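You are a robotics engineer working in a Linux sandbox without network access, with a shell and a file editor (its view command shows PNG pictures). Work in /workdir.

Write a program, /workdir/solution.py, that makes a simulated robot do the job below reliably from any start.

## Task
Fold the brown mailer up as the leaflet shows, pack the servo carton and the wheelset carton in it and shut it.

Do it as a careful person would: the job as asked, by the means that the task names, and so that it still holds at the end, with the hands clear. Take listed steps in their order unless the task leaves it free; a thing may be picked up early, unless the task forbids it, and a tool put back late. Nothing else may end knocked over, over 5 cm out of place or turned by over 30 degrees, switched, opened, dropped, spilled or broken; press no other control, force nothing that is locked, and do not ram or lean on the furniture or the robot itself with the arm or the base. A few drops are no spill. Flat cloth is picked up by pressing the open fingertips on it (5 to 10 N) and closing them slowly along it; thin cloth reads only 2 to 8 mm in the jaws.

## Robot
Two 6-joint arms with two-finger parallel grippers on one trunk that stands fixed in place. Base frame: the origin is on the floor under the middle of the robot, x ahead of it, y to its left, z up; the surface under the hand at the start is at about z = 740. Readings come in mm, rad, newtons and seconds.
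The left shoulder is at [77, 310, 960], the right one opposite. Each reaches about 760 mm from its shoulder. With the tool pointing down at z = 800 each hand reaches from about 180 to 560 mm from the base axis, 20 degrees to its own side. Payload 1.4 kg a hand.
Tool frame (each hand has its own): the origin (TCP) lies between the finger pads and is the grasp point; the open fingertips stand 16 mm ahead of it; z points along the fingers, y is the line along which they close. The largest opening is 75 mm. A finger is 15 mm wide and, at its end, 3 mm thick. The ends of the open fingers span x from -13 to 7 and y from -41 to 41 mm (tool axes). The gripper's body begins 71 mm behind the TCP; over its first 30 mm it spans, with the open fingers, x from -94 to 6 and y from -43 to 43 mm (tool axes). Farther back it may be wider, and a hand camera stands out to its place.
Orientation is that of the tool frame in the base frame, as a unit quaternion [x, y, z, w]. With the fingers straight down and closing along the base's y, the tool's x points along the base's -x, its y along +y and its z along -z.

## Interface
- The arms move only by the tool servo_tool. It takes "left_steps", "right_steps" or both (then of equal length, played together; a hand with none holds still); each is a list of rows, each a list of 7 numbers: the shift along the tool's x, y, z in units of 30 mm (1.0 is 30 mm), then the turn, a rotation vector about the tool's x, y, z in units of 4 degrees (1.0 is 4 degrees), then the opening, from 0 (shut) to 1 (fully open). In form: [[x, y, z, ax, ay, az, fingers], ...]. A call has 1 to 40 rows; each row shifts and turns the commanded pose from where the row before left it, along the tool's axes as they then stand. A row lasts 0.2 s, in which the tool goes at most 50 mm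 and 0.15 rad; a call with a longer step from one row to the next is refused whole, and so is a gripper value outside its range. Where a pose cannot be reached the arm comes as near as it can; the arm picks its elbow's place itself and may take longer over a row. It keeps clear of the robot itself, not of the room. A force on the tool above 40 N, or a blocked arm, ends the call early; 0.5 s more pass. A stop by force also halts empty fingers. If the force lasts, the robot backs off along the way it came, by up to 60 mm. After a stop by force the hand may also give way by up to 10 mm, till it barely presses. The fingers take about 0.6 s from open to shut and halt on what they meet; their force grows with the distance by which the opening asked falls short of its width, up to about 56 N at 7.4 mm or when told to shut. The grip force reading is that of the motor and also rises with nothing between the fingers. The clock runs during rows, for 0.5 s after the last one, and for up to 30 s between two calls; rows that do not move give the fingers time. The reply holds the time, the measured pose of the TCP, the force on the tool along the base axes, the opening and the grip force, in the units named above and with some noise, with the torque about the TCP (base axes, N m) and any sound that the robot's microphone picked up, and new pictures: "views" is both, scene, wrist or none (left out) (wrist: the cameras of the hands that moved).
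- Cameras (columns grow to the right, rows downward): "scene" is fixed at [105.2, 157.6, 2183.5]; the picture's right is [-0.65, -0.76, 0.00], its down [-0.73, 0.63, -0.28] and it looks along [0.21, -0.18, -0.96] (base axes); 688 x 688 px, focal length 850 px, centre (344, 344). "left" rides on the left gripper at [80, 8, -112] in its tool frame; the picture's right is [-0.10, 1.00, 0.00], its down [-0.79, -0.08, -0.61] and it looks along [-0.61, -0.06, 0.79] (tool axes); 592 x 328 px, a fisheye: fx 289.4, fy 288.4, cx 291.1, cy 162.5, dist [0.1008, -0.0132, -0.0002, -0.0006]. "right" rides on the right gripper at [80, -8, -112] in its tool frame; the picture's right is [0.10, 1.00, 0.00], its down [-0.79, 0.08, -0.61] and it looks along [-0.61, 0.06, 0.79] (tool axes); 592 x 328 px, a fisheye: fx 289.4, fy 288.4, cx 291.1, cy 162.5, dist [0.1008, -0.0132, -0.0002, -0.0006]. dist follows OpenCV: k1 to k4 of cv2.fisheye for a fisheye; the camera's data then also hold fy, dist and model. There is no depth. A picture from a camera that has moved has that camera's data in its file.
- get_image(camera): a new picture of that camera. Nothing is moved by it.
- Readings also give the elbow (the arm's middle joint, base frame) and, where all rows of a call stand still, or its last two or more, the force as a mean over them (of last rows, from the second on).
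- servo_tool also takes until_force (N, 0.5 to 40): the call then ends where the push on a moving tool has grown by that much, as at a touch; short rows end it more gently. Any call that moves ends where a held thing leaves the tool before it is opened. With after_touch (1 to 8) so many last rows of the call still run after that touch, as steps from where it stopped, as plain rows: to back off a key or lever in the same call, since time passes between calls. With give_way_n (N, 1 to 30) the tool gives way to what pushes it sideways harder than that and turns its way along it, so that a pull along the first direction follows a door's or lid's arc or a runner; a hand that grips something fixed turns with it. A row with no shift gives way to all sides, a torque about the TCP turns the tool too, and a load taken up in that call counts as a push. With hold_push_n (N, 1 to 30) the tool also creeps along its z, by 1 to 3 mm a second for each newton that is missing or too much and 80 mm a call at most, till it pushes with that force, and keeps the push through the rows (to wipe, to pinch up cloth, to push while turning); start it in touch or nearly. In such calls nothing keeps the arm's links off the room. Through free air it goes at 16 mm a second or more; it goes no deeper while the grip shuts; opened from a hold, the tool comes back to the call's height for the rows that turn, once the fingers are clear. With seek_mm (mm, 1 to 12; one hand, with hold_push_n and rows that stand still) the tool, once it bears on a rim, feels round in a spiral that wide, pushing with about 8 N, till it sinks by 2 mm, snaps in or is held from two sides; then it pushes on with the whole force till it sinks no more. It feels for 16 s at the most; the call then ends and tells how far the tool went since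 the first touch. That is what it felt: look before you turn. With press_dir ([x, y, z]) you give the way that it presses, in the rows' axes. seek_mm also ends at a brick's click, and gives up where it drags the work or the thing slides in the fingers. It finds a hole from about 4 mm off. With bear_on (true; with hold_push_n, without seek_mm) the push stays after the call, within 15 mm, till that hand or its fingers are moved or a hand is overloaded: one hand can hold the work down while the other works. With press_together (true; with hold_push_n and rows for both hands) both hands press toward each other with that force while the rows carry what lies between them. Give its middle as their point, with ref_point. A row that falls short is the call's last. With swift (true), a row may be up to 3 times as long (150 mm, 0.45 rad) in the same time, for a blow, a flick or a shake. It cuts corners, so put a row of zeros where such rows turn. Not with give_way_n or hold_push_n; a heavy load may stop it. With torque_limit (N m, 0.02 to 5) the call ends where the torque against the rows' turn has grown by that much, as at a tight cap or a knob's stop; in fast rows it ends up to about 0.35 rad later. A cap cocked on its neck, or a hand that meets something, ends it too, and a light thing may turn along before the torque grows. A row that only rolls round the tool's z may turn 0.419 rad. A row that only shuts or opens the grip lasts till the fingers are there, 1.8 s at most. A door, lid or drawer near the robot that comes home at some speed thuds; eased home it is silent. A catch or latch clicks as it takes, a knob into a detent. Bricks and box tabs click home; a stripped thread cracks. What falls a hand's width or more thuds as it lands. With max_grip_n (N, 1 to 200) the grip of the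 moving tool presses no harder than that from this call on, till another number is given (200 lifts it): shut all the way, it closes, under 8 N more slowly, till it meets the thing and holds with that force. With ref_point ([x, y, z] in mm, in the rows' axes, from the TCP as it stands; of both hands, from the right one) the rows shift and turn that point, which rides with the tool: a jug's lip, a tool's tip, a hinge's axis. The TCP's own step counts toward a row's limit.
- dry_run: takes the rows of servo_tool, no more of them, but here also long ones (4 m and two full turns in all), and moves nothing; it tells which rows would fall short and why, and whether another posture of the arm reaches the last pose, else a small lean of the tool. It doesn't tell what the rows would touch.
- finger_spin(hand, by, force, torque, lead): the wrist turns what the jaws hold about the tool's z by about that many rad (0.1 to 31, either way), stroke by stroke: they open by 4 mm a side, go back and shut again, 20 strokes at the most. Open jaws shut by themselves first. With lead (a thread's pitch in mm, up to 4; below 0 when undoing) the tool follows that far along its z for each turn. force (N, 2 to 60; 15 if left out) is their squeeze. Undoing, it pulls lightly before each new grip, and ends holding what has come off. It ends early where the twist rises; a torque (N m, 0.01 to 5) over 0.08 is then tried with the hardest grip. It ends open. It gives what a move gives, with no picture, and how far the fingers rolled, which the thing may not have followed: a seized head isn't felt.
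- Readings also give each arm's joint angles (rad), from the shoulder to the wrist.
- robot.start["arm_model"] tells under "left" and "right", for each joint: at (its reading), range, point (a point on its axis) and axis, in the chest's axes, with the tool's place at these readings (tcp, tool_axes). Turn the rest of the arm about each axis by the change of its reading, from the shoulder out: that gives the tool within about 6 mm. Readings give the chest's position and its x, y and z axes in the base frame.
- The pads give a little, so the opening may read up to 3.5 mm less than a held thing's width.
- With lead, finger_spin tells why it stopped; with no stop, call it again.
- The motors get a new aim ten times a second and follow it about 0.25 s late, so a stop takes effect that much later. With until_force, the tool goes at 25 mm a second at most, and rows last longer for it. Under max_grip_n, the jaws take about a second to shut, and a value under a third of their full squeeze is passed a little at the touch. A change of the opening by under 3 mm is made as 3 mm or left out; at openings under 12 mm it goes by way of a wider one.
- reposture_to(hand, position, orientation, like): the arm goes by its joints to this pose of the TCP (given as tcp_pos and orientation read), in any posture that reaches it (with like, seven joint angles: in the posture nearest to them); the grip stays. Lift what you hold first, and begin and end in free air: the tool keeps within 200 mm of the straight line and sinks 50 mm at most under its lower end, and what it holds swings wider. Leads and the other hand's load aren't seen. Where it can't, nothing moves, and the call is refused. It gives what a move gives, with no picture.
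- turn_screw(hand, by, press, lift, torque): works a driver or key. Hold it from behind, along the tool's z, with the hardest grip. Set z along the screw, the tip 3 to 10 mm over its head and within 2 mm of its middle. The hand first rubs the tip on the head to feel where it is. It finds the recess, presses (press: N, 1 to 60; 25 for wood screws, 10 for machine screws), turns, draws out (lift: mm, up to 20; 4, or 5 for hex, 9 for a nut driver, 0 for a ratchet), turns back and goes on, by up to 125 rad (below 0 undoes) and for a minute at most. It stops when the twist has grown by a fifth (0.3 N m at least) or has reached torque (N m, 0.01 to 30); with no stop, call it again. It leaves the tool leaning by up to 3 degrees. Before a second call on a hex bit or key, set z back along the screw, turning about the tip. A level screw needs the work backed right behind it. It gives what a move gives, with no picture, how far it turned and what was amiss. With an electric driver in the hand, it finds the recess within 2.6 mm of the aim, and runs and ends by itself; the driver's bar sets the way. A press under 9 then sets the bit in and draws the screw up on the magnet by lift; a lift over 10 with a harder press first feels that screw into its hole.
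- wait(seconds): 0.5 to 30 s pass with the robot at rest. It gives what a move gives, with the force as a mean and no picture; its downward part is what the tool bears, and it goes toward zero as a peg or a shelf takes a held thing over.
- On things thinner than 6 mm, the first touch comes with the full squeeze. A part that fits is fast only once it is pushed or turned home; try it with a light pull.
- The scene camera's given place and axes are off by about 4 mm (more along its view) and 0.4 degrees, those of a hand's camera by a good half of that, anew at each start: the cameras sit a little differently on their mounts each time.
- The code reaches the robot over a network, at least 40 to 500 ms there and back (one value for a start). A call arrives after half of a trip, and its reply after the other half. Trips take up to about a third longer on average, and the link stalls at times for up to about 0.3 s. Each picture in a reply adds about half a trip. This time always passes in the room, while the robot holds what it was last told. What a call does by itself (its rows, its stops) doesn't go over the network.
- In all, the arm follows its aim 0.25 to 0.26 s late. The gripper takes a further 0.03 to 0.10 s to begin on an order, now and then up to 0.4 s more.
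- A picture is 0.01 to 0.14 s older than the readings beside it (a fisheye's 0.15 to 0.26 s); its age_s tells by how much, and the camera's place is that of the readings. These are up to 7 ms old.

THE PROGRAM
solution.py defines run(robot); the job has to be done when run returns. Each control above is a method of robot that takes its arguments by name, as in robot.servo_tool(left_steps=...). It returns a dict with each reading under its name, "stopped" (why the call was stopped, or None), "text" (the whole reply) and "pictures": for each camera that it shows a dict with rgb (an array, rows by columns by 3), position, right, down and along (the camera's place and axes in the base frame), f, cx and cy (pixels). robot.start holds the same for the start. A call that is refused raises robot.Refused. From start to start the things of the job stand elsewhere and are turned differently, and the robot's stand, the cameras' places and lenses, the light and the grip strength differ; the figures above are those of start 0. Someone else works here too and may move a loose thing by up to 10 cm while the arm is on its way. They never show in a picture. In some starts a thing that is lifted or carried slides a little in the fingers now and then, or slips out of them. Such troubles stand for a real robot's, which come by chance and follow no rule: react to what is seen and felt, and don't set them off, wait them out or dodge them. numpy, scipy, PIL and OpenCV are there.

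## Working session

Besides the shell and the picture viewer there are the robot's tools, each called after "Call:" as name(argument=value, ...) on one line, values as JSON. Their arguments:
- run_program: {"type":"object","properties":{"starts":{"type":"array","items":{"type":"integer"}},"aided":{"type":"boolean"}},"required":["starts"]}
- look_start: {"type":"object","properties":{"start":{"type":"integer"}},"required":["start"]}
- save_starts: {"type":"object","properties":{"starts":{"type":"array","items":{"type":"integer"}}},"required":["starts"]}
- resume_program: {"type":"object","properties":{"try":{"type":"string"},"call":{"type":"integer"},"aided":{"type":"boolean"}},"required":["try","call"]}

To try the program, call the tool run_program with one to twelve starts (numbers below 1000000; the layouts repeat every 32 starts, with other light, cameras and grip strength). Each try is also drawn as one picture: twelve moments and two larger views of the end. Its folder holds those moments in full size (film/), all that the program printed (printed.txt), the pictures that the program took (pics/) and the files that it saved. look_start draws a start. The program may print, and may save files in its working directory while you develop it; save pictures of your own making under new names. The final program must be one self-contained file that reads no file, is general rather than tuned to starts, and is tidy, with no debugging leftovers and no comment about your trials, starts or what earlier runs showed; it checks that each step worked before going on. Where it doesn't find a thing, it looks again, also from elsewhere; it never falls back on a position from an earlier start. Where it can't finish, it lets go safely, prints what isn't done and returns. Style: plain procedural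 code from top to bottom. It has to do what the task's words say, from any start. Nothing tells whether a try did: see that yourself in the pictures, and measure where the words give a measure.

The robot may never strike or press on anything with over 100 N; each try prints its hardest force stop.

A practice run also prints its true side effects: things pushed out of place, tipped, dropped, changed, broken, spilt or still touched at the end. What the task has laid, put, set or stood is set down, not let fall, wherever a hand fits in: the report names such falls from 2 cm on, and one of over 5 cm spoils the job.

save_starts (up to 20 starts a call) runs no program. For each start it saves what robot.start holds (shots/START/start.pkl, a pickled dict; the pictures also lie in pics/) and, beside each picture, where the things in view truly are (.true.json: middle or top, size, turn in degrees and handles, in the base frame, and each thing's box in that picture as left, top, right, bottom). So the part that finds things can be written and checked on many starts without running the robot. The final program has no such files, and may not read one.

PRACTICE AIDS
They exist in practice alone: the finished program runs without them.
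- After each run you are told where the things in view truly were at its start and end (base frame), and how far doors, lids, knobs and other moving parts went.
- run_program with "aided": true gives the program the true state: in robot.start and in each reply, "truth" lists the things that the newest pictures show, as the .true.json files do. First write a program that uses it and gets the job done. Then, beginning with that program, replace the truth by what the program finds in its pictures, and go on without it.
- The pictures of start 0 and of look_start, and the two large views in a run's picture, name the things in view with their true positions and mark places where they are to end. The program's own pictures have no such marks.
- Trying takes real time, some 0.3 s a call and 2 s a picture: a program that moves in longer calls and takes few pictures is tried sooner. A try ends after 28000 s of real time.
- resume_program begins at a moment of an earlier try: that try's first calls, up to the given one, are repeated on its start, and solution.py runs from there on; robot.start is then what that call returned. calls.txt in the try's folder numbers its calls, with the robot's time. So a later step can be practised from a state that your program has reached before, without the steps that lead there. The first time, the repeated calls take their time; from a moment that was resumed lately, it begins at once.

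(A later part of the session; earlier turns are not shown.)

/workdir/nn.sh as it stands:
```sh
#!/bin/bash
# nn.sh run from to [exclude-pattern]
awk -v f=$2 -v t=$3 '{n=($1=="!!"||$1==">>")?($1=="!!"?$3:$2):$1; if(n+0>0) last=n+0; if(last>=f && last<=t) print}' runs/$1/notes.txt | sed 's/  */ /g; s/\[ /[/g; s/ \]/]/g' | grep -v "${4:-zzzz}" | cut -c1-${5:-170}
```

```bash
cd /workdir; for s in 8 18 26 13 29 21; do echo == $s; grep -a "look\|STOP\|cal" runs/063_start$s/notes.txt | tail -3 | sed 's/  */ /g' | cut -c1-330; done; grep -a "cal " runs/063_*/notes.txt
```

```text
== 8
563 look [417.9 1.4 -1.6] err [ 7.9 -1.6 -0.6] cost -20201 wrong 0 [] l=26 | BW=90.9 FW=90.5 LBE=90.0 LIW=96.0 LLW=92.9 LOW=90.4 LWT=84.3 lid=23.2 RIW=100.0 RLW=96.5 RWT=79.2 TF=66.3
584 look [417.1 0.9 -1.3] err [ 6.1 -2.1 -0.3] cost -31743 wrong 0 [103, 718, 41] | 
586 look [415.1 -0.6 -0.9] err [ 4.1 -3.6 0.1] cost -38173 wrong 9 [24, 237, 775] | BW=91.1 FW=89.3 LIW=95.2 LLW=92.9 LOW=89.6 LWT=84.1 lid=91.4 RBE=89.5 RIW=100.1 RLW=93.2 ROW=89.7 RWT=79.2 TF=88.2
== 18
561 look [377.2 7.9 -2.3] err [-2.8 5.9 -0.3] cost -15412 wrong 0 [] l=15 | BW=91.2 FW=90.5 LIW=99.0 LLW=95.8 LOW=89.7 LWT=80.3 lid=11.9 RBE=89.7 RIW=96.7 RLW=94.5 RWT=82.6 TF=65.6
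581 look [372.4 10. -2.2] err [-3.6 6. 0.8] cost -28613 wrong 0 [108, 733, 45] | 
583 look [370.7 6.7 -1.5] err [-5.3 2.7 1.5] cost -37575 wrong 618 [54, 263, 768] | BW=91.0 FW=89.2 LIW=99.0 LLW=94.3 LOW=89.6 LWT=80.2 lid=91.5 RBE=89.6 RIW=96.8 RLW=94.5 ROW=89.6 RWT=82.6 TF=88.1
== 26
497 look [420.4 5.8 -0.9] err [-1.6 0.8 0.1] cost -8350 wrong 0 [] l=24 | BW=90.8 FW=90.0 LBE=89.7 LIW=98.6 LLW=92.4 LOW=90.2 LWT=80.7 lid=23.0 RIW=91.1 RLW=95.3 RWT=88.3 TF=65.1
518 look [418.9 5.8 -1.2] err [-3.1 0.8 -0.2] cost -30684 wrong 0 [117, 752, 47] | 
520 look [420.4 3.1 -0.7] err [-1.6 -1.9 0.3] cost -37918 wrong 5 [25, 235, 765] | BW=91.0 FW=89.3 LIW=98.6 LLW=92.4 LOW=89.6 LWT=80.7 lid=91.5 RBE=89.5 RIW=91.1 RLW=95.2 ROW=89.6 RWT=88.2 TF=88.1
== 13
783 look [427.6 -4.8 3.2] err [-11.4 -5.8 -0.8] cost -26446 wrong 417 [-3620, -3345, -6461] tf=54 | 
785 look [426.5 -3.9 3.4] err [-12.5 -4.9 -0.6] cost -57723 wrong 707 [-24918, -24997, -24804] tf=69 l=56 | BW=90.6 FW=90.6 LLW=93.8 LOW=89.7 LWT=78.7 lid=53.6 RBE=89.5 RIW=100.9 RLW=94.0 ROW=89.7 RWT=78.4 TF=67.0
STOP the lid does not stay shut
== 29
1087 look [418.1 2.7 0.8] err [-10.9 0.7 -0.2] cost -26861 wrong 0 [] tf=51 l=56 | BW=90.9 FW=90.7 LLW=95.2 LOW=89.9 LWT=79.0 lid=53.1 RBE=89.5 RIW=96.9 RLW=95.8 ROW=89.6 RWT=82.4 TF=53.2
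1109 look [419.2 2.2 1.2] err [-9.8 1.2 0.2] cost -23438 wrong 0 [98, 33, 43] | 
1111 look [417.9 -0.7 1.6] err [-11.1 -1.7 0.6] cost -37385 wrong 201 [26, 238, 778] | BW=91.0 FW=89.4 LIW=100.2 LLW=95.2 LOW=89.7 LWT=79.0 lid=91.5 RBE=89.5 RIW=96.9 RLW=95.8 ROW=89.6 RWT=82.4 TF=88.1
== 21
772 look [431.1 7.9 8.2] err [-13.9 -1.1 5.2] cost -30538 wrong 793 [-4867, -4721, -91] l=51 | 
774 look [407. -15.5 44.9] err [-38. -24.5 41.9] cost -54448 wrong 9221 [153, -12, -2503] l=20 | BW=91.0 FW=90.7 LLW=94.4 LOW=89.7 LWT=79.7 lid=53.8 RBE=89.5 RIW=98.6 RLW=92.6 ROW=89.7 RWT=80.6 TF=52.1
STOP the lid does not stay shut
runs/063_start13/notes.txt:cal [ 431.8  -59.9 -151.3] 268.0 [1.1, 3.2, 7.6, 8.1, 5.8, 2.8, 2.5, 2.8, 3.7, 1.0, 2.5]
runs/063_start18/notes.txt:cal [470.8 -87.5  74.5] 268.0 [1.8, 5.3, 5.2, 7.8, 4.5, 5.0, 3.0, 6.9, 6.3, 2.9, 2.9]
runs/063_start21/notes.txt:cal [ 467.4 -115.9  109.3] 270.0 [1.5, 1.6, 4.3, 5.2, 5.2, 3.3, 2.2, 3.9, 3.7, 2.9, 3.0]
runs/063_start26/notes.txt:cal [349.1 -41.1  21.7] 222.0 [0.5, 1.8, 3.0, 7.7, 4.0, 3.6, 3.9, 2.2, 2.9, 1.7, 2.6]
runs/063_start29/notes.txt:cal [334.9  86.6  31.4] 166.0 [1.6, 2.9, 4.0, 7.9, 3.6, 2.1, 4.2, 6.6, 5.6, 4.1, 5.9]
runs/063_start8/notes.txt:cal [334.3  38.1 -19.6] 168.0 [1.3, 6.1, 4.3, 6.5, 3.1, 3.9, 2.9, 2.0, 3.7, 2.0, 3.3]
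```

```bash
cd /workdir && grep -an "pinned" runs/063_start13/notes.txt | head -1; ./nn.sh 063_start13 440 800 "polar\|pinched\|packed\|hover\|took" 260 | sed 's/L[A-Z][A-Z]=[0-9.]* //g; s/R[A-Z][A-Z]=[0-9.]* //g' | cut -c1-200 | head -150
```

```text
288:626 1151 pinned l [-0.1 85.5 63.5] f [ -0.8   0.4 -15.7]
440 823 eased l [78.8 58.6 148.6] f [-0.8 1.3 1.4]
443 look [420.1 -1.6 -0.5] err [-9.9 -4.6 -0.5] cost -39077 wrong 0 [] l=-3 | BW=87.8 FW=90.3 RWT=78.8
446 833 edge l [-2.6 219.9 -1.6] f [0.2 -6.4 -3.5]
450 look [420.6 -4. -2.2] err [-10.4 -4. -0.2] cost -39644 wrong 0 [] l=-3 | BW=88.2 FW=90.4 RWT=78.7
454 843 before l [0.8 241.4 9.5] f [-0.3 0. 0.4]
455 845 under l [-4.4 201.7 6.6] f [-0.6 -0.1 0.2]
458 851 roll [-6.4 61. 107.3] l [-6.3 97.2 57.9] f [0.9 -0.8 -0.8]
459 853 roll [-7. 47.5 95.3] l [-6.8 89.4 50.2] f [1.7 -4.1 -3.6]
460 855 roll [-4. 38.8 64.] l [-3.5 89.1 44.9] f [-0.3 -1.6 -1.6]
461 857 roll [4.8 49.5 29.4] l [5.4 88.7 27.4] f [0.2 -1.1 -1.2]
462 858 roll [16.7 58.5 13.2] l [17.3 91.3 12.9] f [0.5 1. 1.]
463 861 squeezed 35: 8.5 gf 36.7 l [18.3 84.5 9.6] f [3.3 -0.3 -3.7]
465 864 slid l [28. 83.9 20.6] f [4.4 -0.9 -9.8]
466 866 palm 8 w 8.8 gf 30.4 lean 50.8 F 19 l [28.9 84.8 21.5] f [6.4 -1.5 -14.]
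467 868 palm 14 w 8.8 gf 29.9 lean 50.5 F 26 l [28.4 86.7 20.] f [5.4 -1.2 -16.]
468 870 palm 20 w 8.8 gf 30.0 lean 49.8 F 27 l [25.2 88.4 14.9] f [5.1 -0.8 -19.]
469 872 palm 26 w 8.8 gf 30.3 lean 49.2 F 33 l [21.9 89.6 11.7] f [5.5 -0.4 -22.9]
470 876 palm 2 w 8.8 gf 29.9 lean 50.9 F 14 l [29.7 85.2 21.5] f [6.7 -1.9 -11.2]
471 879 palm 14 w 8.8 gf 30.6 lean 50.7 F 24 l [28.8 86.6 19.8] f [5.7 -1.3 -16.6]
472 882 palm 26 w 9.0 gf 30.4 lean 49.3 F 35 l [22.2 89.5 11.] f [6.1 -0.6 -23.9]
 >> 473 ['heard: click, click']
483 look [420. -4. -1.5] err [-10. -5. -0.5] cost -29994 wrong 0 [1145, 187, 140] l=-1 | 
490 look [419.7 -4. -1.5] err [-10.3 -5. -0.5] cost -29949 wrong 0 [] l=-1 | BW=89.3 FW=90.6 LWT=78.8
493 look [419.7 -3.4 -1.7] err [-10.3 -4.4 -0.7] cost -8114 wrong 0 [] l=-1 | BW=89.3 FW=90.6 RWT=78.7
496 look [420.5 -4.3 -1.6] err [-10.5 -5.3 -0.6] cost -8961 wrong 0 [] l=-1 | BW=89.3 FW=90.6 RWT=78.7
496 924 put 42.8 l [4.4 25.6 15.5] f [0.7 -0.2 -1.5]
501 look [420.5 -4.3 -1.6] err [-10.5 -5.3 -0.6] cost -26090 wrong 0 [] l=-1 | 
509 look [420.5 -3.7 -1.6] err [-10.5 -4.7 -0.6] cost -26037 wrong 0 [] l=-1 | BW=89.3 FW=90.6 RWT=78.7
512 look [420.5 -3.7 -1.6] err [-10.5 -4.7 -0.6] cost -12943 wrong 0 [] l=-1 | BW=89.3 FW=90.6 RWT=78.7
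515 look [420.5 -3.7 -1.6] err [-10.5 -4.7 -0.6] cost -12504 wrong 0 [] l=-1 | BW=89.3 FW=90.6 RWT=78.7
515 955 put 37.4 r [2.6 29.7 10.8] f [0.3 -0.4 0.2]
520 look [420.5 -4.3 -1.6] err [-10.5 -5.3 -0.6] cost -21497 wrong 0 [] l=-1 | 
522 look [420.3 -3.7 -1.6] err [-10.7 -4.7 -0.6] cost -21547 wrong 0 [] l=-1 llw=-1 rlw=0 | 
526 look [420.3 -3.7 -1.6] err [-10.7 -4.7 -0.6] cost -18776 wrong 0 [] l=-1 llw=-1 rlw=-1 | BW=89.3 FW=90.6 RWT=78.7
532 look [421.6 -4. -1.8] err [-10.4 -5. -0.8] cost -17802 wrong 0 [] l=-1 llw=-0 rlw=-1 | BW=89.4 FW=90.6 RWT=78.7
534 look [421.6 -4. -1.8] err [-10.4 -5. -0.8] cost -17814 wrong 0 [] l=-1 llw=-0 rlw=-1 | BW=89.4 FW=90.6 RWT=78.7
554 look [422.7 -5.3 -2.6] err [-10.3 -5.3 -0.6] cost -21635 wrong 0 [229] l=-2 rlw=-1 | 
555 look [422.7 -5.3 -2.6] err [-10.3 -5.3 -0.6] cost -21595 wrong 0 [] l=-2 rlw=-1 | 
558 look [422.7 -5.3 -2.6] err [-10.3 -5.3 -0.6] cost -21755 wrong 0 [] l=-2 rlw=-1 | RWT=78.7
563 1038 clamped 2.1 r [58.2 56.4 117.6] f [0.5 -1.3 -0.7]
564 look [424.1 -5.6 -2.4] err [-9.9 -4.6 -0.4] cost -20307 wrong 0 [] l=-3 rlw=-1 | BW=89.3 FW=90.7 RWT=78.7
585 look [421.3 -5.3 -1.5] err [-10.7 -4.3 -0.5] cost -20907 wrong 0 [476] l=0 rlw=0 | 
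589 look [421.3 -5.3 -1.5] err [-10.7 -4.3 -0.5] cost -12021 wrong 0 [] l=0 rlw=0 | BW=89.9 FW=90.6 TF=65.1
595 look [420.8 -4.8 -1.5] err [-10.2 -4.8 -0.5] cost -12928 wrong 0 [] l=0 rlw=0 | BW=89.9 FW=90.3 TF=65.1
597 look [420.8 -4.5 -1.5] err [-10.2 -4.5 -0.5] cost -13067 wrong 0 [] l=0 rlw=0 | BW=89.9 FW=90.3 TF=65.1
617 look [420.9 -2.3 -1.] err [-11.1 -4.3 -0.] cost -20280 wrong 0 [475] l=-1 | 
618 look [420.9 -2.3 -1.] err [-11.1 -4.3 -0.] cost -20228 wrong 0 [] l=-1 | 
624 look [420.9 -2. -1.] err [-11.1 -4. -0.] cost -18197 wrong 0 [] l=-1 | BW=89.3 FW=90.0 TF=65.1
626 1151 pinned l [-0.1 85.5 63.5] f [-0.8 0.4 -15.7]
627 look [420.9 -2. -1.] err [-11.1 -4. -0.] cost -18263 wrong 0 [] l=-1 | BW=89.3 FW=90.0 TF=65.1
630 1156 lid 15 [432. 2. -1.] pin [0.1 84.9 63.9] r [36.1 -10.8 152.] f [-1.5 -0.6 -0.4]
631 1158 lid 35 [432. 2. -1.] pin [0. 84.8 64.] r [14.3 -11.2 143.4] f [-2.4 -0.5 -0.4]
632 1159 lid 55 [432. 2. -1.] pin [0. 84.8 64.] r [-11.1 -12.7 124.5] f [-1.5 -1. -1.1]
635 look [420.1 -2. -1.2] err [-11.9 -4. -0.2] cost -20665 wrong 0 [] l=26 | BW=90.8 FW=90.0 lid=23.8 TF=64.9
638 1168 astride r [-22.2 -4.9 174.2] f [-1.1 1.3 3.1]
639 1170 fork 26 85 w 57/58 short [-0.5 4.5 6.7] lead [-0.1 0. 2.] [432. 2. -1.] r [-24.4 -0.8 142.4] f [0.3 0.5 0.2]
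640 1172 fork 35 100 w 46/48 short [8.3 10.2 5.2] lead [2.3 0. 3.6] [432. 2. -1.] r [-38.8 5.1 124.6] f [1.8 -0.7 -1.9]
641 1174 fork 44 107 w 43/44 short [5.9 10.6 3.5] lead [6.5 0. 6.] [432. 2. -1.] r [-42.3 5.5 110.3] f [2.4 -0.9 -2.3]
642 1175 fork 45 112 w 40/41 short [5.6 11.7 2.7] lead [10.4 0. 7.9] [432. 2. -1.] r [-39.9 6.8 108.3] f [2.8 -0.8 -2.1]
643 1176 fork 48 117 w 40/39 short [4.5 12.3 2.8] lead [13.5 0. 9.8] [432. 2. -1.] r [-39.4 7.4 102.3] f [3.4 -0.6 -1.7]
644 1177 fork 56 117 w 40/39 short [2. 12.6 4.8] lead [14.9 0. 13.2] [432. 2. -1.] r [-41.4 7.9 87.6] f [4. -0.6 -1.4]
645 1179 fork 64 110 w 41/42 short [-6.9 12.2 -3.9] lead [10.1 0. 10.5] [432. 2. -1.] r [-38.2 7.3 83.4] f [4.2 -1.5 -3.7]
646 1181 fork 67 98 w 42/44 short [-6.5 8.8 -5.4] lead [5.6 0. 6.7] [432. 2. -1.] r [-44. 3.6 86.6] f [-0.2 -0.7 -3.]
647 1183 down 71 r [-5.2 0.1 95.8] f [-2.7 0.4 0.3]
648 1185 down 80 r [-10.5 0.8 81.7] f [-2.4 0.6 0.5]
649 1187 down 90 r [-10.3 0.6 74.] f [-1.8 -0.3 -2.]
650 1188 down 90 r [-11.6 1.1 71.8] f [-1.4 -0.6 -6.7]
651 1195 pressed r [-11.5 0.5 71.5] f [-1.4 -0.5 -6.8]
652 1198 shut r [-61. -0.2 143.1] f [-0.6 -0.4 0.3]
656 look [419.7 -3.9 -0.9] err [-12.3 -5.9 0.1] cost -27284 wrong 630 [-3292, -3033, -7741] tf=47 | 
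658 look [418.8 -2.7 -0.4] err [-13.2 -4.7 0.6] cost -62710 wrong 186 [-18874, -18903, -18615] tf=56 l=55 | BW=90.9 FW=90.7 lid=53.1 TF=53.8
660 look [419.6 -2.4 -1.4] err [-12.4 -4.4 -0.4] cost -28745 wrong 0 [] tf=56 l=56 | 
666 look [419.6 -2.4 -1.4] err [-12.4 -4.4 -0.4] cost -27018 wrong 0 [] tf=54 l=56 | BW=90.9 FW=90.7 lid=53.1 TF=53.8
668 1244 pinned l [-4.7 82.9 63.6] f [-0.8 0.3 -16.4]
669 look [419.6 -2.7 -1.4] err [-12.4 -4.7 -0.4] cost -27244 wrong 0 [] tf=55 l=56 | BW=90.8 FW=90.7 lid=53.1 TF=53.8
673 1250 astride r [-65.9 -5.1 123.3] f [-0.5 0.5 1.7]
674 1252 fork 56 85 w 57/58 short [12. 11.7 14.2] lead [3.6 0. 4.3] [432. 2. -1.] r [-67.8 7.2 85.6] f [0.9 0. 0.]
675 1253 fork 50 100 w 48/48 short [9.3 11.3 9.8] lead [6.4 0. 7.2] [432. 2. -1.] r [-54.3 6.6 95.7] f [0.5 0.9 1.5]
676 1254 fork 44 107 w 42/44 short [6.6 11.8 5.5] lead [11. 0. 11.1] [432. 2. 0.] r [-42.4 6.9 108.4] f [1.7 0.2 0.7]
677 1256 fork 45 117 w 39/39 short [7.9 13.8 5.5] lead [15. 0. 14.9] [432. 2. 0.] r [-40.3 9. 104.7] f [3.1 -0.5 -0.6]
678 1257 fork 48 122 w 36/37 short [8.3 13.9 3.5] lead [15. 0. 15.] [432. 2. 0.] r [-39.9 9.4 101.5] f [4.8 -0.9 -1.5]
679 1258 fork 56 122 w 36/37 short [9.6 14.8 3.8] lead [15. 0. 15.] [432. 2. 0.] r [-45.8 10.6 89.] f [5.5 -0.8 -1.1]
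680 1260 fork 64 115 w 40/40 short [7. 15. 1.6] lead [15. 0. 15.] [432. 2. 0.] r [-50. 10.8 78.3] f [7.3 -2.3 -3.9]
681 1261 fork 67 98 w 43/44 short [4.2 12. 1.2] lead [15. 0. 15.] [432. 2. 0.] r [-55.3 7.5 80.9] f [0.7 0.1 -1.1]
682 1263 down 71 r [-12.5 1.7 92.6] f [-1.4 -0.2 -0.4]
683 1265 down 80 r [-17.7 1.4 78.] f [-1.4 0.8 1.]
684 1266 down 90 r [-16.5 0.9 74.3] f [-0.7 -0.6 -2.8]
685 1268 down 90 r [-17.7 1.5 72.4] f [-0.4 -0.8 -7.1]
686 1275 pressed r [-17.9 1.5 71.6] f [-0.4 -0.7 -6.9]
687 1278 shut r [-63.3 1.2 144.3] f [-0.5 -0.2 0.9]
691 look [420. -4.7 -0.4] err [-12. -6.7 -0.4] cost -27332 wrong 560 [-3254, -3046, -7845] tf=46 | 
693 look [418. -4.5 0.1] err [-14. -6.5 0.1] cost -62383 wrong 343 [-18150, -18193, -17887] tf=55 l=56 | BW=91.0 FW=90.9 lid=53.5 TF=53.5
695 look [420.1 -2.3 -1.3] err [-11.9 -4.3 -1.3] cost -28801 wrong 0 [] tf=53 l=56 | 
701 look [420.1 -2.7 -1.3] err [-11.9 -4.7 -1.3] cost -27061 wrong 0 [] tf=53 l=56 | BW=91.0 FW=90.9 lid=53.5 TF=53.5
703 1324 pinned l [-2.4 83.9 63.9] f [-0.4 -0.1 -16.5]
704 look [420.1 -2.3 -1.1] err [-11.9 -4.3 -1.1] cost -27356 wrong 0 [] tf=53 l=56 | BW=90.9 FW=90.7 lid=53.5 TF=53.5
708 1330 astride r [-66.6 -4.9 122.2] f [-0.5 1.3 3.2]
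709 1332 fork 56 85 w 59/58 short [11.4 12.3 13.8] lead [3.4 0. 4.1] [432. 2. 0.] r [-68.3 7.6 85.6] f [0.8 0.1 -0.2]
710 1334 fork 50 100 w 48/48 short [10.4 12.4 12.3] lead [6.5 0. 7.8] [433. 2. 0.] r [-55.5 7.7 93.3] f [0.8 0.6 1.3]
711 1335 fork 44 107 w 43/44 short [7.4 12.4 5.7] lead [11.7 0. 11.8] [433. 2. 0.] r [-43.7 7.5 108.1] f [1.4 0.5 1.6]
712 1337 fork 45 120 w 38/38 short [7.8 14. 2.3] lead [15. 0. 13.4] [433. 2. 0.] r [-38.6 9.3 107.1] f [3.6 -0.9 -1.9]
713 1338 fork 48 125 w 35/35 short [10.7 14.6 4.1] lead [15. 0. 15.] [433. 2. 0.] r [-40.8 10.1 100.5] f [5.7 -1.4 -3.]
714 1340 fork 56 125 w 35/35 short [12.1 15.1 5.1] lead [15. 0. 15.] [433. 2. 0.] r [-46.7 10.9 87.5] f [8.3 -2.5 -5.1]
715 1341 fork 64 118 w 38/39 short [10.4 15.5 5.4] lead [15. 0. 15.] [433. 2. 0.] r [-51.7 11.4 74.5] f [7.7 -2.1 -4.1]
716 1343 fork 67 98 w 45/44 short [2.4 12.2 1.4] lead [15. 0. 15.] [433. 2. 0.] r [-54.6 7.6 80.4] f [0. 0.5 0.4]
717 1345 down 71 r [-14.1 1.1 92.1] f [-1.5 0.3 0.3]
718 1346 down 80 r [-19.2 1.3 77.9] f [-1.4 1.1 1.8]
719 1348 down 90 r [-19.4 1.1 73.6] f [-0.6 -0.1 -2.2]
720 1349 down 90 r [-20.3 1.5 71.7] f [-0.4 -0.2 -6.4]
721 1356 pressed r [-20. 0.9 71.9] f [-0.4 -0.2 -6.6]
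722 1360 shut r [-63.9 -0.3 144.6] f [-0.5 0.3 1.4]
726 look [420.5 -5.5 -0.3] err [-12.5 -6.5 -0.3] cost -27381 wrong 556 [-3234, -2990, -7884] tf=47 | 
728 look [418.9 -2.8 -0.] err [-14.1 -3.8 -0.] cost -63587 wrong 147 [-18772, -18757, -18491] tf=54 l=56 | BW=91.0 FW=90.9 lid=53.6 TF=53.5
730 look [420.5 -3.6 -0.8] err [-12.5 -4.6 -0.8] cost -28882 wrong 0 [] tf=55 l=57 | 
736 look [420.5 -3.6 -0.8] err [-12.5 -4.6 -0.8] cost -27213 wrong 0 [] tf=55 l=57 | BW=91.0 FW=90.9 lid=53.6 TF=53.5
738 1405 pinned l [-1.7 84.1 63.9] f [-0.8 0.8 -15.8]
739 look [420.8 -3.6 -0.4] err [-12.2 -4.6 -0.4] cost -27367 wrong 0 [] tf=56 l=57 | BW=90.9 FW=90.8 lid=53.6 TF=53.5
742 1410 astride r [-66.6 -5.2 121.6] f [-0.6 1.2 2.7]
743 1412 fork 58 85 w 59/58 short [12.7 11.7 13.1] lead [3.8 0. 3.9] [433. 1. 0.] r [-70.6 6.9 83.9] f [1. 0.2 -0.7]
744 1413 fork 51 100 w 49/48 short [8.6 11.7 9.8] lead [6.4 0. 6.9] [433. 1. 0.] r [-54.4 6.8 94.7] f [0.7 0.8 1.2]
745 1415 fork 44 107 w 44/44 short [6.1 12.1 4.6] lead [10.7 0. 10.1] [433. 1. 0.] r [-43.2 7.1 109.] f [1.1 0.7 1.6]
746 1417 fork 45 123 w 36/36 short [11.5 14.1 6.8] lead [15. 0. 14.8] [433. 1. 0.] r [-40.6 9.4 102.3] f [3.6 -0.5 -1.1]
747 1418 fork 48 128 w 33/34 short [12.3 14.7 3.6] lead [15. 0. 15.] [434. 1. 0.] r [-40.7 10.1 100.8] f [5.6 -1. -2.3]
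748 1420 fork 56 128 w 33/34 short [13.3 15.2 7.] lead [15. 0. 15.] [435. 1. 1.] r [-46.1 11. 85.6] f [8.2 -2.2 -4.6]
749 1421 fork 64 121 w 36/37 short [5.6 14.4 2.9] lead [15. 0. 15.] [439. 1. 4.] r [-45.1 10.1 76.8] f [6.3 -1.5 -2.6]
750 1423 fork 67 98 w 43/44 short [1.3 10.7 0.5] lead [15. 0. 15.] [439. 1. 4.] r [-52.5 6. 81.5] f [0.3 0.2 -0.7]
751 1424 down 71 r [-13.7 1.2 91.8] f [-1.8 0.6 0.8]
752 1426 down 80 r [-18.7 1.3 80.4] f [-1.6 1.2 1.7]
753 1428 down 90 r [-18.4 1. 74.4] f [-0.6 -0.3 -2.7]
754 1429 down 90 r [-19.3 1.2 72.5] f [-0.4 -0.5 -7.]
755 1436 pressed r [-19.3 1.2 72.1] f [-0.3 -0.6 -7.1]
756 1439 shut r [-64.8 -1.2 144.2] f [-0.3 0.5 1.9]
760 look [427. -5. 3.] err [-12. -6. -1.] cost -27321 wrong 668 [-3259, -3059, -7881] tf=46 | 
762 look [425.7 -4.3 3.7] err [-13.3 -5.3 -0.3] cost -63194 wrong 700 [-18064, -18176, -17849] tf=55 l=56 | BW=91.0 FW=90.8 lid=53.7 TF=53.5
764 look [427.3 -3.6 2.8] err [-11.7 -4.6 -1.2] cost -28866 wrong 0 [] tf=55 l=57 | 
770 look [427.3 -3.6 2.8] err [-11.7 -4.6 -1.2] cost -27299 wrong 0 [] tf=55 l=57 | BW=91.0 FW=90.8 lid=53.7 TF=53.5
772 1485 pinned l [0.7 86.4 63.7] f [-0.9 0.5 -16.2]
773 look [427.3 -3.6 3.] err [-11.7 -4.6 -1.] cost -27485 wrong 0 [] tf=55 l=57 | BW=90.9 FW=90.8 lid=53.7 TF=53.5
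777 1491 astride r [-70.4 -3.1 117.] f [-0.9 1.7 4.2]
778 1494 fork 57 85 w 57/58 short [11.7 12.2 14.3] lead [3.5 0. 4.3] [439. 1. 4.] r [-69. 6.6 83.6] f [0.6 0.3 0.]
779 1497 shut r [-40.9 -1.2 175.4] f [-0.1 -0.1 0.1]
783 look [427.6 -4.8 3.2] err [-11.4 -5.8 -0.8] cost -26446 wrong 417 [-3620, -3345, -6461] tf=54 | 
785 look [426.5 -3.9 3.4] err [-12.5 -4.9 -0.6] cost -57723 wrong 707 [-24918, -24997, -24804] tf=69 l=56 | BW=90.6 FW=90.6 lid=53.6 TF=67.0
STOP the lid does not stay shut
```

```bash
cd /workdir && for s in 8 18 26 21 29; do echo == $s; n=$(grep -a "pinned" runs/063_start$s/notes.txt | head -1 | cut -d' ' -f1); ./nn.sh 063_start$s $n $((n+33)) "polar\|pinched\|packed\|hover\|took" 300 | sed 's/L[A-Z][A-Z]=[0-9.]* //g; s/R[A-Z][A-Z]=[0-9.]* //g' | cut -c1-170; done
```

```text
== 8
554 1077 pinned l [-0.6 82.9 65.] f [-0.3 -0.8 -17.]
555 look [418.6 1.4 -1.2] err [7.6 -1.6 -0.2] cost -13157 wrong 0 [] l=-0 | BW=89.3 FW=90.6 TF=66.5
558 1083 lid 15 [411. 3. -1.] pin [-1.5 82.7 64.4] r [34.4 -14.3 147.6] f [-1.4 0.1 0.3]
559 1085 lid 35 [411. 3. -1.] pin [-1.5 82.7 64.4] r [13.2 -13.6 139.6] f [-2.6 0.1 1.]
560 1086 lid 55 [410. 3. -1.] pin [-1.5 82.7 64.4] r [-12.8 -15.6 123.4] f [-1.5 -0.4 -0.5]
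563 look [417.9 1.4 -1.6] err [7.9 -1.6 -0.6] cost -20201 wrong 0 [] l=26 | BW=90.9 FW=90.5 lid=23.2 TF=66.3
566 1096 astride r [-22.9 -5.7 173.3] f [0.3 0.4 0.8]
567 1098 fork 27 85 w 59/58 short [0.3 -1.3 5.9] lead [0.1 0. 1.8] [410. 3. -1.] r [-27.3 -6.3 142.7] f [1.4 0.9 0.3]
568 1100 fork 35 100 w 49/48 short [5.7 5.9 8.] lead [1.8 0. 4.2] [410. 3. -1.] r [-37.9 1. 121.4] f [2.2 -0.6 -1.9]
569 1102 fork 44 107 w 43/44 short [3.5 5.8 2.3] lead [4.2 0. 5.8] [410. 3. -1.] r [-39.9 1. 111.2] f [2.3 -0.4 -2.2]
570 1103 fork 45 112 w 43/41 short [3.2 6.5 2.6] lead [6.5 0. 7.6] [411. 3. -1.] r [-39. 1.7 107.9] f [2.9 -0.8 -2.8]
571 1104 fork 48 117 w 38/39 short [1.6 6.5 -0.1] lead [7.6 0. 7.5] [411. 3. -1.] r [-35.3 1.6 105.1] f [3.8 -1.1 -3.8]
572 1106 fork 56 117 w 38/39 short [-0.1 7.7 0.7] lead [7.5 0. 8.] [411. 3. -1.] r [-38.1 2.9 91.6] f [4. -0.9 -3.1]
573 1107 fork 64 110 w 41/42 short [-3.5 6.6 -3.4] lead [5.1 0. 5.6] [411. 3. -1.] r [-41.3 1.6 82.8] f [4.3 -1.3 -4.3]
574 1109 fork 67 98 w 44/44 short [-2.6 3.5 -0.2] lead [3.2 0. 5.5] [411. 3. -1.] r [-48.9 -1.3 80.9] f [-0.4 -0. -2.3]
575 1111 down 71 r [-1.9 -5.9 99.6] f [-2.5 0.1 -0.6]
576 1113 down 80 r [-6. -7.1 83.3] f [-1.8 0.5 -0.2]
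577 1115 down 90 r [-9. -6.7 68.2] f [-1.3 1. 0.8]
578 1116 down 90 r [-9.3 -6.4 64.6] f [-1. 0.7 -3.5]
579 1123 pressed r [-8.8 -6.2 65.2] f [-1.1 0.5 -4.4]
580 1127 shut r [-64.4 -5.3 142.6] f [0.3 0.4 1.2]
584 look [417.1 0.9 -1.3] err [6.1 -2.1 -0.3] cost -31743 wrong 0 [103, 718, 41] | 
586 look [415.1 -0.6 -0.9] err [4.1 -3.6 0.1] cost -38173 wrong 9 [24, 237, 775] | BW=91.1 FW=89.3 lid=91.4 TF=88.2
== 18
552 1101 pinned l [-1.2 84.9 62.5] f [-0.8 -0.6 -17.]
553 look [417.9 3. -2.] err [-2.1 6. 0.] cost -10991 wrong 0 [] l=-0 | BW=89.4 FW=90.5 TF=66.0
556 1108 lid 15 [420. -3. -2.] pin [-1.5 86. 61.2] r [35.4 -15.1 150.4] f [-1.4 -0.2 0.4]
557 1109 lid 35 [401. -1. -3.] pin [-39. 117.4 2.2] r [7.5 -17.9 145.9] f [-0.9 -0.4 -1.]
558 1111 lid 55 [387. 0. -2.] pin [-38.6 120.7 0.1] r [-13.8 -19.4 129.1] f [0.3 -1.5 -3.7]
561 look [377.2 7.9 -2.3] err [-2.8 5.9 -0.3] cost -15412 wrong 0 [] l=15 | BW=91.2 FW=90.5 lid=11.9 TF=65.6
563 1120 astride r [-2. -5.4 187.3] f [-0. 0.1 0.9]
564 1122 fork 16 85 w 59/58 short [-2.9 -1.6 3.] lead [-0.9 0. 0.9] [380. 2. -2.] r [-7.7 -6.9 158.2] f [1.2 0.3 -0.7] MISS 1.3
565 1124 fork 30 100 w 46/48 short [-0.9 4.4 1.5] lead [-1.1 0. 1.4] [380. 1. -2.] r [-24. -0.8 134.7] f [1.3 -1. -3.2]
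566 1126 fork 44 107 w 44/44 short [-0.6 4.4 -1.1] lead [-1.6 0. 0.6] [380. 1. -2.] r [-36. -0.7 113.8] f [1.6 -0.8 -3.4]
567 1128 fork 45 112 w 40/41 short [0.1 4.7 0.1] lead [-1.5 0. 0.7] [380. 1. -2.] r [-34.2 -0.4 109.9] f [2.5 -1.6 -5.2]
568 1130 fork 48 117 w 39/39 short [-4.1 3.9 -2.3] lead [-4.3 0. -0.9] [382. 2. -2.] r [-30.1 -1.4 106.] f [2.1 -1.1 -4.4]
569 1131 fork 56 117 w 40/39 short [-2.6 4.3 -2.1] lead [-6.1 0. -2.4] [382. 2. -2.] r [-36. -1. 93.] f [3.2 -1.7 -5.3]
570 1133 fork 64 110 w 43/42 short [-1.1 4.3 0.8] lead [-6.9 0. -1.9] [383. 2. -2.] r [-44. -0.9 77.3] f [3.1 -1.6 -5.7]
571 1135 fork 67 98 w 43/44 short [1.4 1.7 1.1] lead [-5.9 0. -1.1] [382. 3. -2.] r [-52. -3.3 79.3] f [0.2 -1.3 -5.8]
572 1137 down 71 r [-8.6 -4.7 96.] f [-0.7 -0.9 -3.2]
573 1138 down 80 r [-14.6 -5.9 82.4] f [-0.6 0. -1.4]
574 1140 down 90 r [-16.6 -5.4 67.7] f [-0.3 0.4 -0.9]
575 1142 down 90 r [-16.6 -5.2 65.3] f [-0.3 0.4 -4.5]
576 1149 pressed r [-16.6 -5.2 65.] f [-0.2 0.4 -4.6]
577 1152 shut r [-63.2 -3.1 145.2] f [0.1 -0.4 0.1]
581 look [372.4 10. -2.2] err [-3.6 6. 0.8] cost -28613 wrong 0 [108, 733, 45] | 
583 look [370.7 6.7 -1.5] err [-5.3 2.7 1.5] cost -37575 wrong 618 [54, 263, 768] | BW=91.0 FW=89.2 lid=91.5 TF=88.1
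== 26
488 922 pinned l [-0.6 83.8 63.9] f [-0.3 0.4 -15.6]
489 look [420.8 6.1 -0.8] err [-1.2 1.1 0.2] cost -5949 wrong 0 [] l=2 | BW=89.3 FW=90.0 TF=65.2
492 928 lid 15 [422. 5. -1.] pin [-1. 83.3 63.4] r [34.4 -12.6 148.3] f [-2.2 0.4 2.]
493 929 lid 35 [422. 5. -1.] pin [-1. 83.3 63.4] r [12.5 -13.4 144.1] f [-3. 0.4 1.1]
494 930 lid 55 [422. 5. -1.] pin [-0.6 83.1 63.5] r [-12.7 -13.3 125.5] f [-1.7 -0.6 -0.6]
497 look [420.4 5.8 -0.9] err [-1.6 0.8 0.1] cost -8350 wrong 0 [] l=24 | BW=90.8 FW=90.0 lid=23.0 TF=65.1
500 939 astride r [-19.5 -4.9 177.2] f [-0.5 1.1 3.3]
501 941 fork 25 85 w 59/58 short [-1.2 1.9 5.3] lead [-0.4 0. 1.6] [422. 5. -1.] r [-22.4 -3.3 146.2] f [0.8 0.7 0.4]
502 944 fork 34 100 w 48/48 short [5.2 7.5 5.6] lead [1.2 0. 3.3] [422. 5. -1.] r [-35.5 2.5 125.1] f [1.7 -0.4 -0.7]
503 946 fork 44 107 w 42/44 short [4.5 7.5 1.7] lead [4.3 0. 4.5] [422. 5. -1.] r [-40.5 2.5 111.6] f [1.8 -0.3 -1.3]
504 948 fork 45 112 w 41/41 short [3.6 7.9 2.4] lead [6.8 0. 6.2] [422. 5. -1.] r [-38.6 3.1 108.] f [2.3 -0.5 -2.]
505 949 fork 48 117 w 38/39 short [2.4 9.1 1.3] lead [8.5 0. 7.1] [422. 5. -1.] r [-36.6 4.2 103.7] f [3.4 -0.7 -2.5]
506 950 fork 56 117 w 38/39 short [0.4 8.6 0.4] lead [8.8 0. 7.3] [422. 5. -1.] r [-39. 3.8 91.8] f [4.5 -1.1 -3.7]
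507 952 fork 64 110 w 42/42 short [-4.6 8.5 -2.7] lead [5.6 0. 5.4] [422. 5. -1.] r [-40.6 3.7 81.7] f [4.1 -1.3 -4.2]
508 953 fork 67 98 w 42/44 short [-2.5 5.5 -1.3] lead [3.8 0. 4.5] [422. 5. -1.] r [-48.2 0.5 82.4] f [-0.9 0.3 -1.7]
509 955 down 71 r [-1.4 -2.2 99.8] f [-2.5 -0.2 -0.9]
510 956 down 80 r [-7.3 -3.1 84.1] f [-2.2 0.5 0.4]
511 958 down 90 r [-9.8 -2.3 67.3] f [-1.6 0.6 0.4]
512 960 down 90 r [-9.5 -1.2 64.5] f [-1.5 0.2 -4.2]
513 966 pressed r [-9.5 -1.7 64.9] f [-1.5 0.3 -4.4]
514 970 shut r [-65.6 -3.3 143.] f [0.2 0.5 2.1]
518 look [418.9 5.8 -1.2] err [-3.1 0.8 -0.2] cost -30684 wrong 0 [117, 752, 47] | 
520 look [420.4 3.1 -0.7] err [-1.6 -1.9 0.3] cost -37918 wrong 5 [25, 235, 765] | BW=91.0 FW=89.3 lid=91.5 TF=88.1
== 21
604 1069 pinned l [-4.7 84.9 61.1] f [-0.3 0.5 -15.5]
605 look [421.7 5.7 -0.4] err [-6.3 -2.3 -0.4] cost -8429 wrong 0 [] l=-0 | BW=89.4 FW=90.3 TF=64.8
608 1075 lid 15 [428. 8. 0.] pin [-4.7 85.3 61.] r [36.8 -13.2 148.6] f [-2.1 0.2 1.]
609 1076 lid 35 [424. 7. -2.] pin [-5.5 85.1 60.9] r [15.3 -12.2 142.9] f [-2.1 -0.9 -0.7]
610 1077 lid 55 [424. 7. -2.] pin [-5.6 84.9 61.2] r [-11.3 -12.6 123.6] f [-1.6 -1. -0.9]
613 look [417.9 4.4 -1.9] err [-6.1 -2.6 0.1] cost -10505 wrong 0 [] l=25 | BW=90.9 FW=90.3 lid=22.1 TF=64.6
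617 1087 astride r [-20.8 -5.6 175.4] f [0. 0.1 0.6]
618 1089 fork 26 85 w 59/58 short [-1. -0.9 5.6] lead [-0.3 0. 1.7] [424. 7. -2.] r [-24.5 -5.9 144.2] f [0.7 1. 0.1]
619 1091 fork 35 100 w 47/48 short [4.2 7.6 4.5] lead [1. 0. 3.] [424. 7. -2.] r [-34.7 2.7 125.3] f [1.7 -0.8 -2.1]
620 1093 fork 44 107 w 44/44 short [2.3 8.2 3.2] lead [2.6 0. 5.2] [424. 7. -2.] r [-39.3 3.2 110.] f [1.5 -0.2 -1.1]
621 1094 fork 45 112 w 42/41 short [3.3 8.2 1.6] lead [4.9 0. 6.3] [424. 7. -2.] r [-38.3 3.3 108.9] f [2.2 -0.5 -1.9]
622 1096 fork 48 117 w 39/39 short [2.2 9.4 0.7] lead [6.5 0. 6.8] [424. 7. -2.] r [-36.4 4.5 104.1] f [3.5 -1.2 -3.1]
623 1097 fork 56 117 w 39/39 short [1.7 10. 2.6] lead [7.7 0. 8.7] [424. 7. -2.] r [-40.4 5.2 89.6] f [3. -0.3 -0.8]
624 1098 fork 64 110 w 42/42 short [-2.1 10.3 -0.6] lead [6.2 0. 8.2] [424. 7. -2.] r [-43.1 5.5 80.] f [2.6 -0.5 -0.7]
625 1100 fork 67 98 w 42/44 short [-3.7 5.8 -3.9] lead [3.6 0. 5.5] [424. 7. -2.] r [-46.7 0.9 84.9] f [0.1 -0.8 -4.]
626 1101 down 71 r [-4. -2.3 97.3] f [-2.2 -0.2 -0.7]
627 1103 down 80 r [-9.9 -1.2 81.1] f [-1.9 0.3 0.6]
628 1104 down 90 r [-10.9 -1.8 71.7] f [-1.2 -0.3 -1.9]
629 1106 down 90 r [-11.6 -1.6 69.8] f [-0.9 -0.5 -6.1]
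630 1112 pressed r [-11.8 -1.4 68.9] f [-0.9 -0.4 -5.9]
631 1116 shut r [-61.3 -1.4 143.8] f [-0.4 -0.3 0.3]
635 look [407.5 7.4 6.1] err [-16.5 1.4 8.1] cost -30456 wrong 965 [-5185, -5068, -710] l=48 | 
637 look [387.8 -12.9 38.1] err [-36.2 -18.9 40.1] cost -55034 wrong 7101 [158, 118, -3608] l=20 | BW=91.0 FW=90.7 lid=52.6 TF=54.4
== 29
1044 2120 pinned l [-4.7 83.5 62.8] f [-0.5 0. -16.4]
1045 look [421.4 3.3 1.1] err [-8.6 1.3 1.1] cost -19392 wrong 0 [] l=-1 | BW=89.4 FW=90.1 TF=65.7
1048 2127 lid 15 [430. 2. 0.] pin [-4.4 83.1 62.5] r [35.6 -13.1 145.1] f [-2.7 1. 2.3]
1049 2128 lid 35 [429. 2. 0.] pin [-4.6 82.8 62.8] r [14. -13.4 137.1] f [-3.9 1.3 2.7]
1050 2130 lid 55 [429. 2. 0.] pin [-4.6 82.8 62.8] r [-11.8 -13.6 117.5] f [-3.5 1.4 2.8]
1053 look [419.4 2.8 1.1] err [-9.6 0.8 1.1] cost -20386 wrong 0 [] l=25 | BW=90.9 FW=90.1 lid=23.8 TF=65.5
1056 2140 astride r [-21.1 -5.7 176.] f [-0.8 1.3 3.6]
1057 2142 fork 26 85 w 57/58 short [1. -0.1 11.7] lead [0.3 0. 3.5] [429. 2. 0.] r [-25.3 -5.1 137.8] f [0.6 2.2 3.9]
1058 2144 fork 35 100 w 49/48 short [5.1 5.1 9.5] lead [1.8 0. 6.3] [429. 2. 0.] r [-37.1 -0.1 120.5] f [1.4 0.6 0.8]
1059 2146 fork 44 107 w 44/44 short [3.6 5.7 5.9] lead [4.4 0. 10.4] [429. 2. 0.] r [-40.7 0.7 107.5] f [1. 0.9 1.4]
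1060 2147 fork 45 112 w 41/41 short [3.2 6.4 3.3] lead [6.6 0. 12.7] [429. 2. 0.] r [-38.1 1.4 107.4] f [1. 1. 1.5]
1061 2148 fork 48 117 w 41/39 short [0.6 7. 0.] lead [7. 0. 12.7] [429. 2. 0.] r [-36. 2.1 104.5] f [1.8 0.4 0.2]
1062 2150 fork 56 117 w 41/39 short [1. 8.2 2.6] lead [7.7 0. 14.6] [429. 2. 0.] r [-40.9 3.5 89.2] f [2.2 0.3 -0.2]
1063 2151 fork 64 110 w 41/42 short [0.1 8.4 0.3] lead [7.7 0. 14.8] [429. 2. 0.] r [-45.4 3.8 79.5] f [2.2 0.2 -0.6]
1064 2153 fork 67 98 w 44/44 short [-3.6 5.4 0.2] lead [5.2 0. 14.9] [429. 2. 0.] r [-48.1 0.7 80.8] f [-3.1 1.8 2.7]
1065 2155 down 71 r [-4.6 -3. 91.5] f [-3.6 1.3 3.5]
1066 2157 down 80 r [-9.6 -2.3 76.] f [-2.4 1. 3.2]
1067 2159 down 90 r [-10.2 -2.7 68.8] f [-1.3 0. -0.7]
1068 2160 down 90 r [-11. -3.2 67.2] f [-0.9 -0.1 -4.8]
1069 2167 pressed r [-10.4 -2.5 67.2] f [-1. -0.3 -5.4]
1070 2171 shut r [-62.5 -2.6 136.9] f [-0.4 0.8 3.4]
1074 look [417.9 2. 1.3] err [-11.1 -0. 0.3] cost -26985 wrong 28 [-1121, -724, -4751] tf=63 | 
1076 look [416.8 1. 1.9] err [-12.2 -1. 0.9] cost -63320 wrong 842 [-22482, -22538, -22238] tf=54 l=56 | BW=91.0 FW=90.8 lid=53.1 TF=53.2
```

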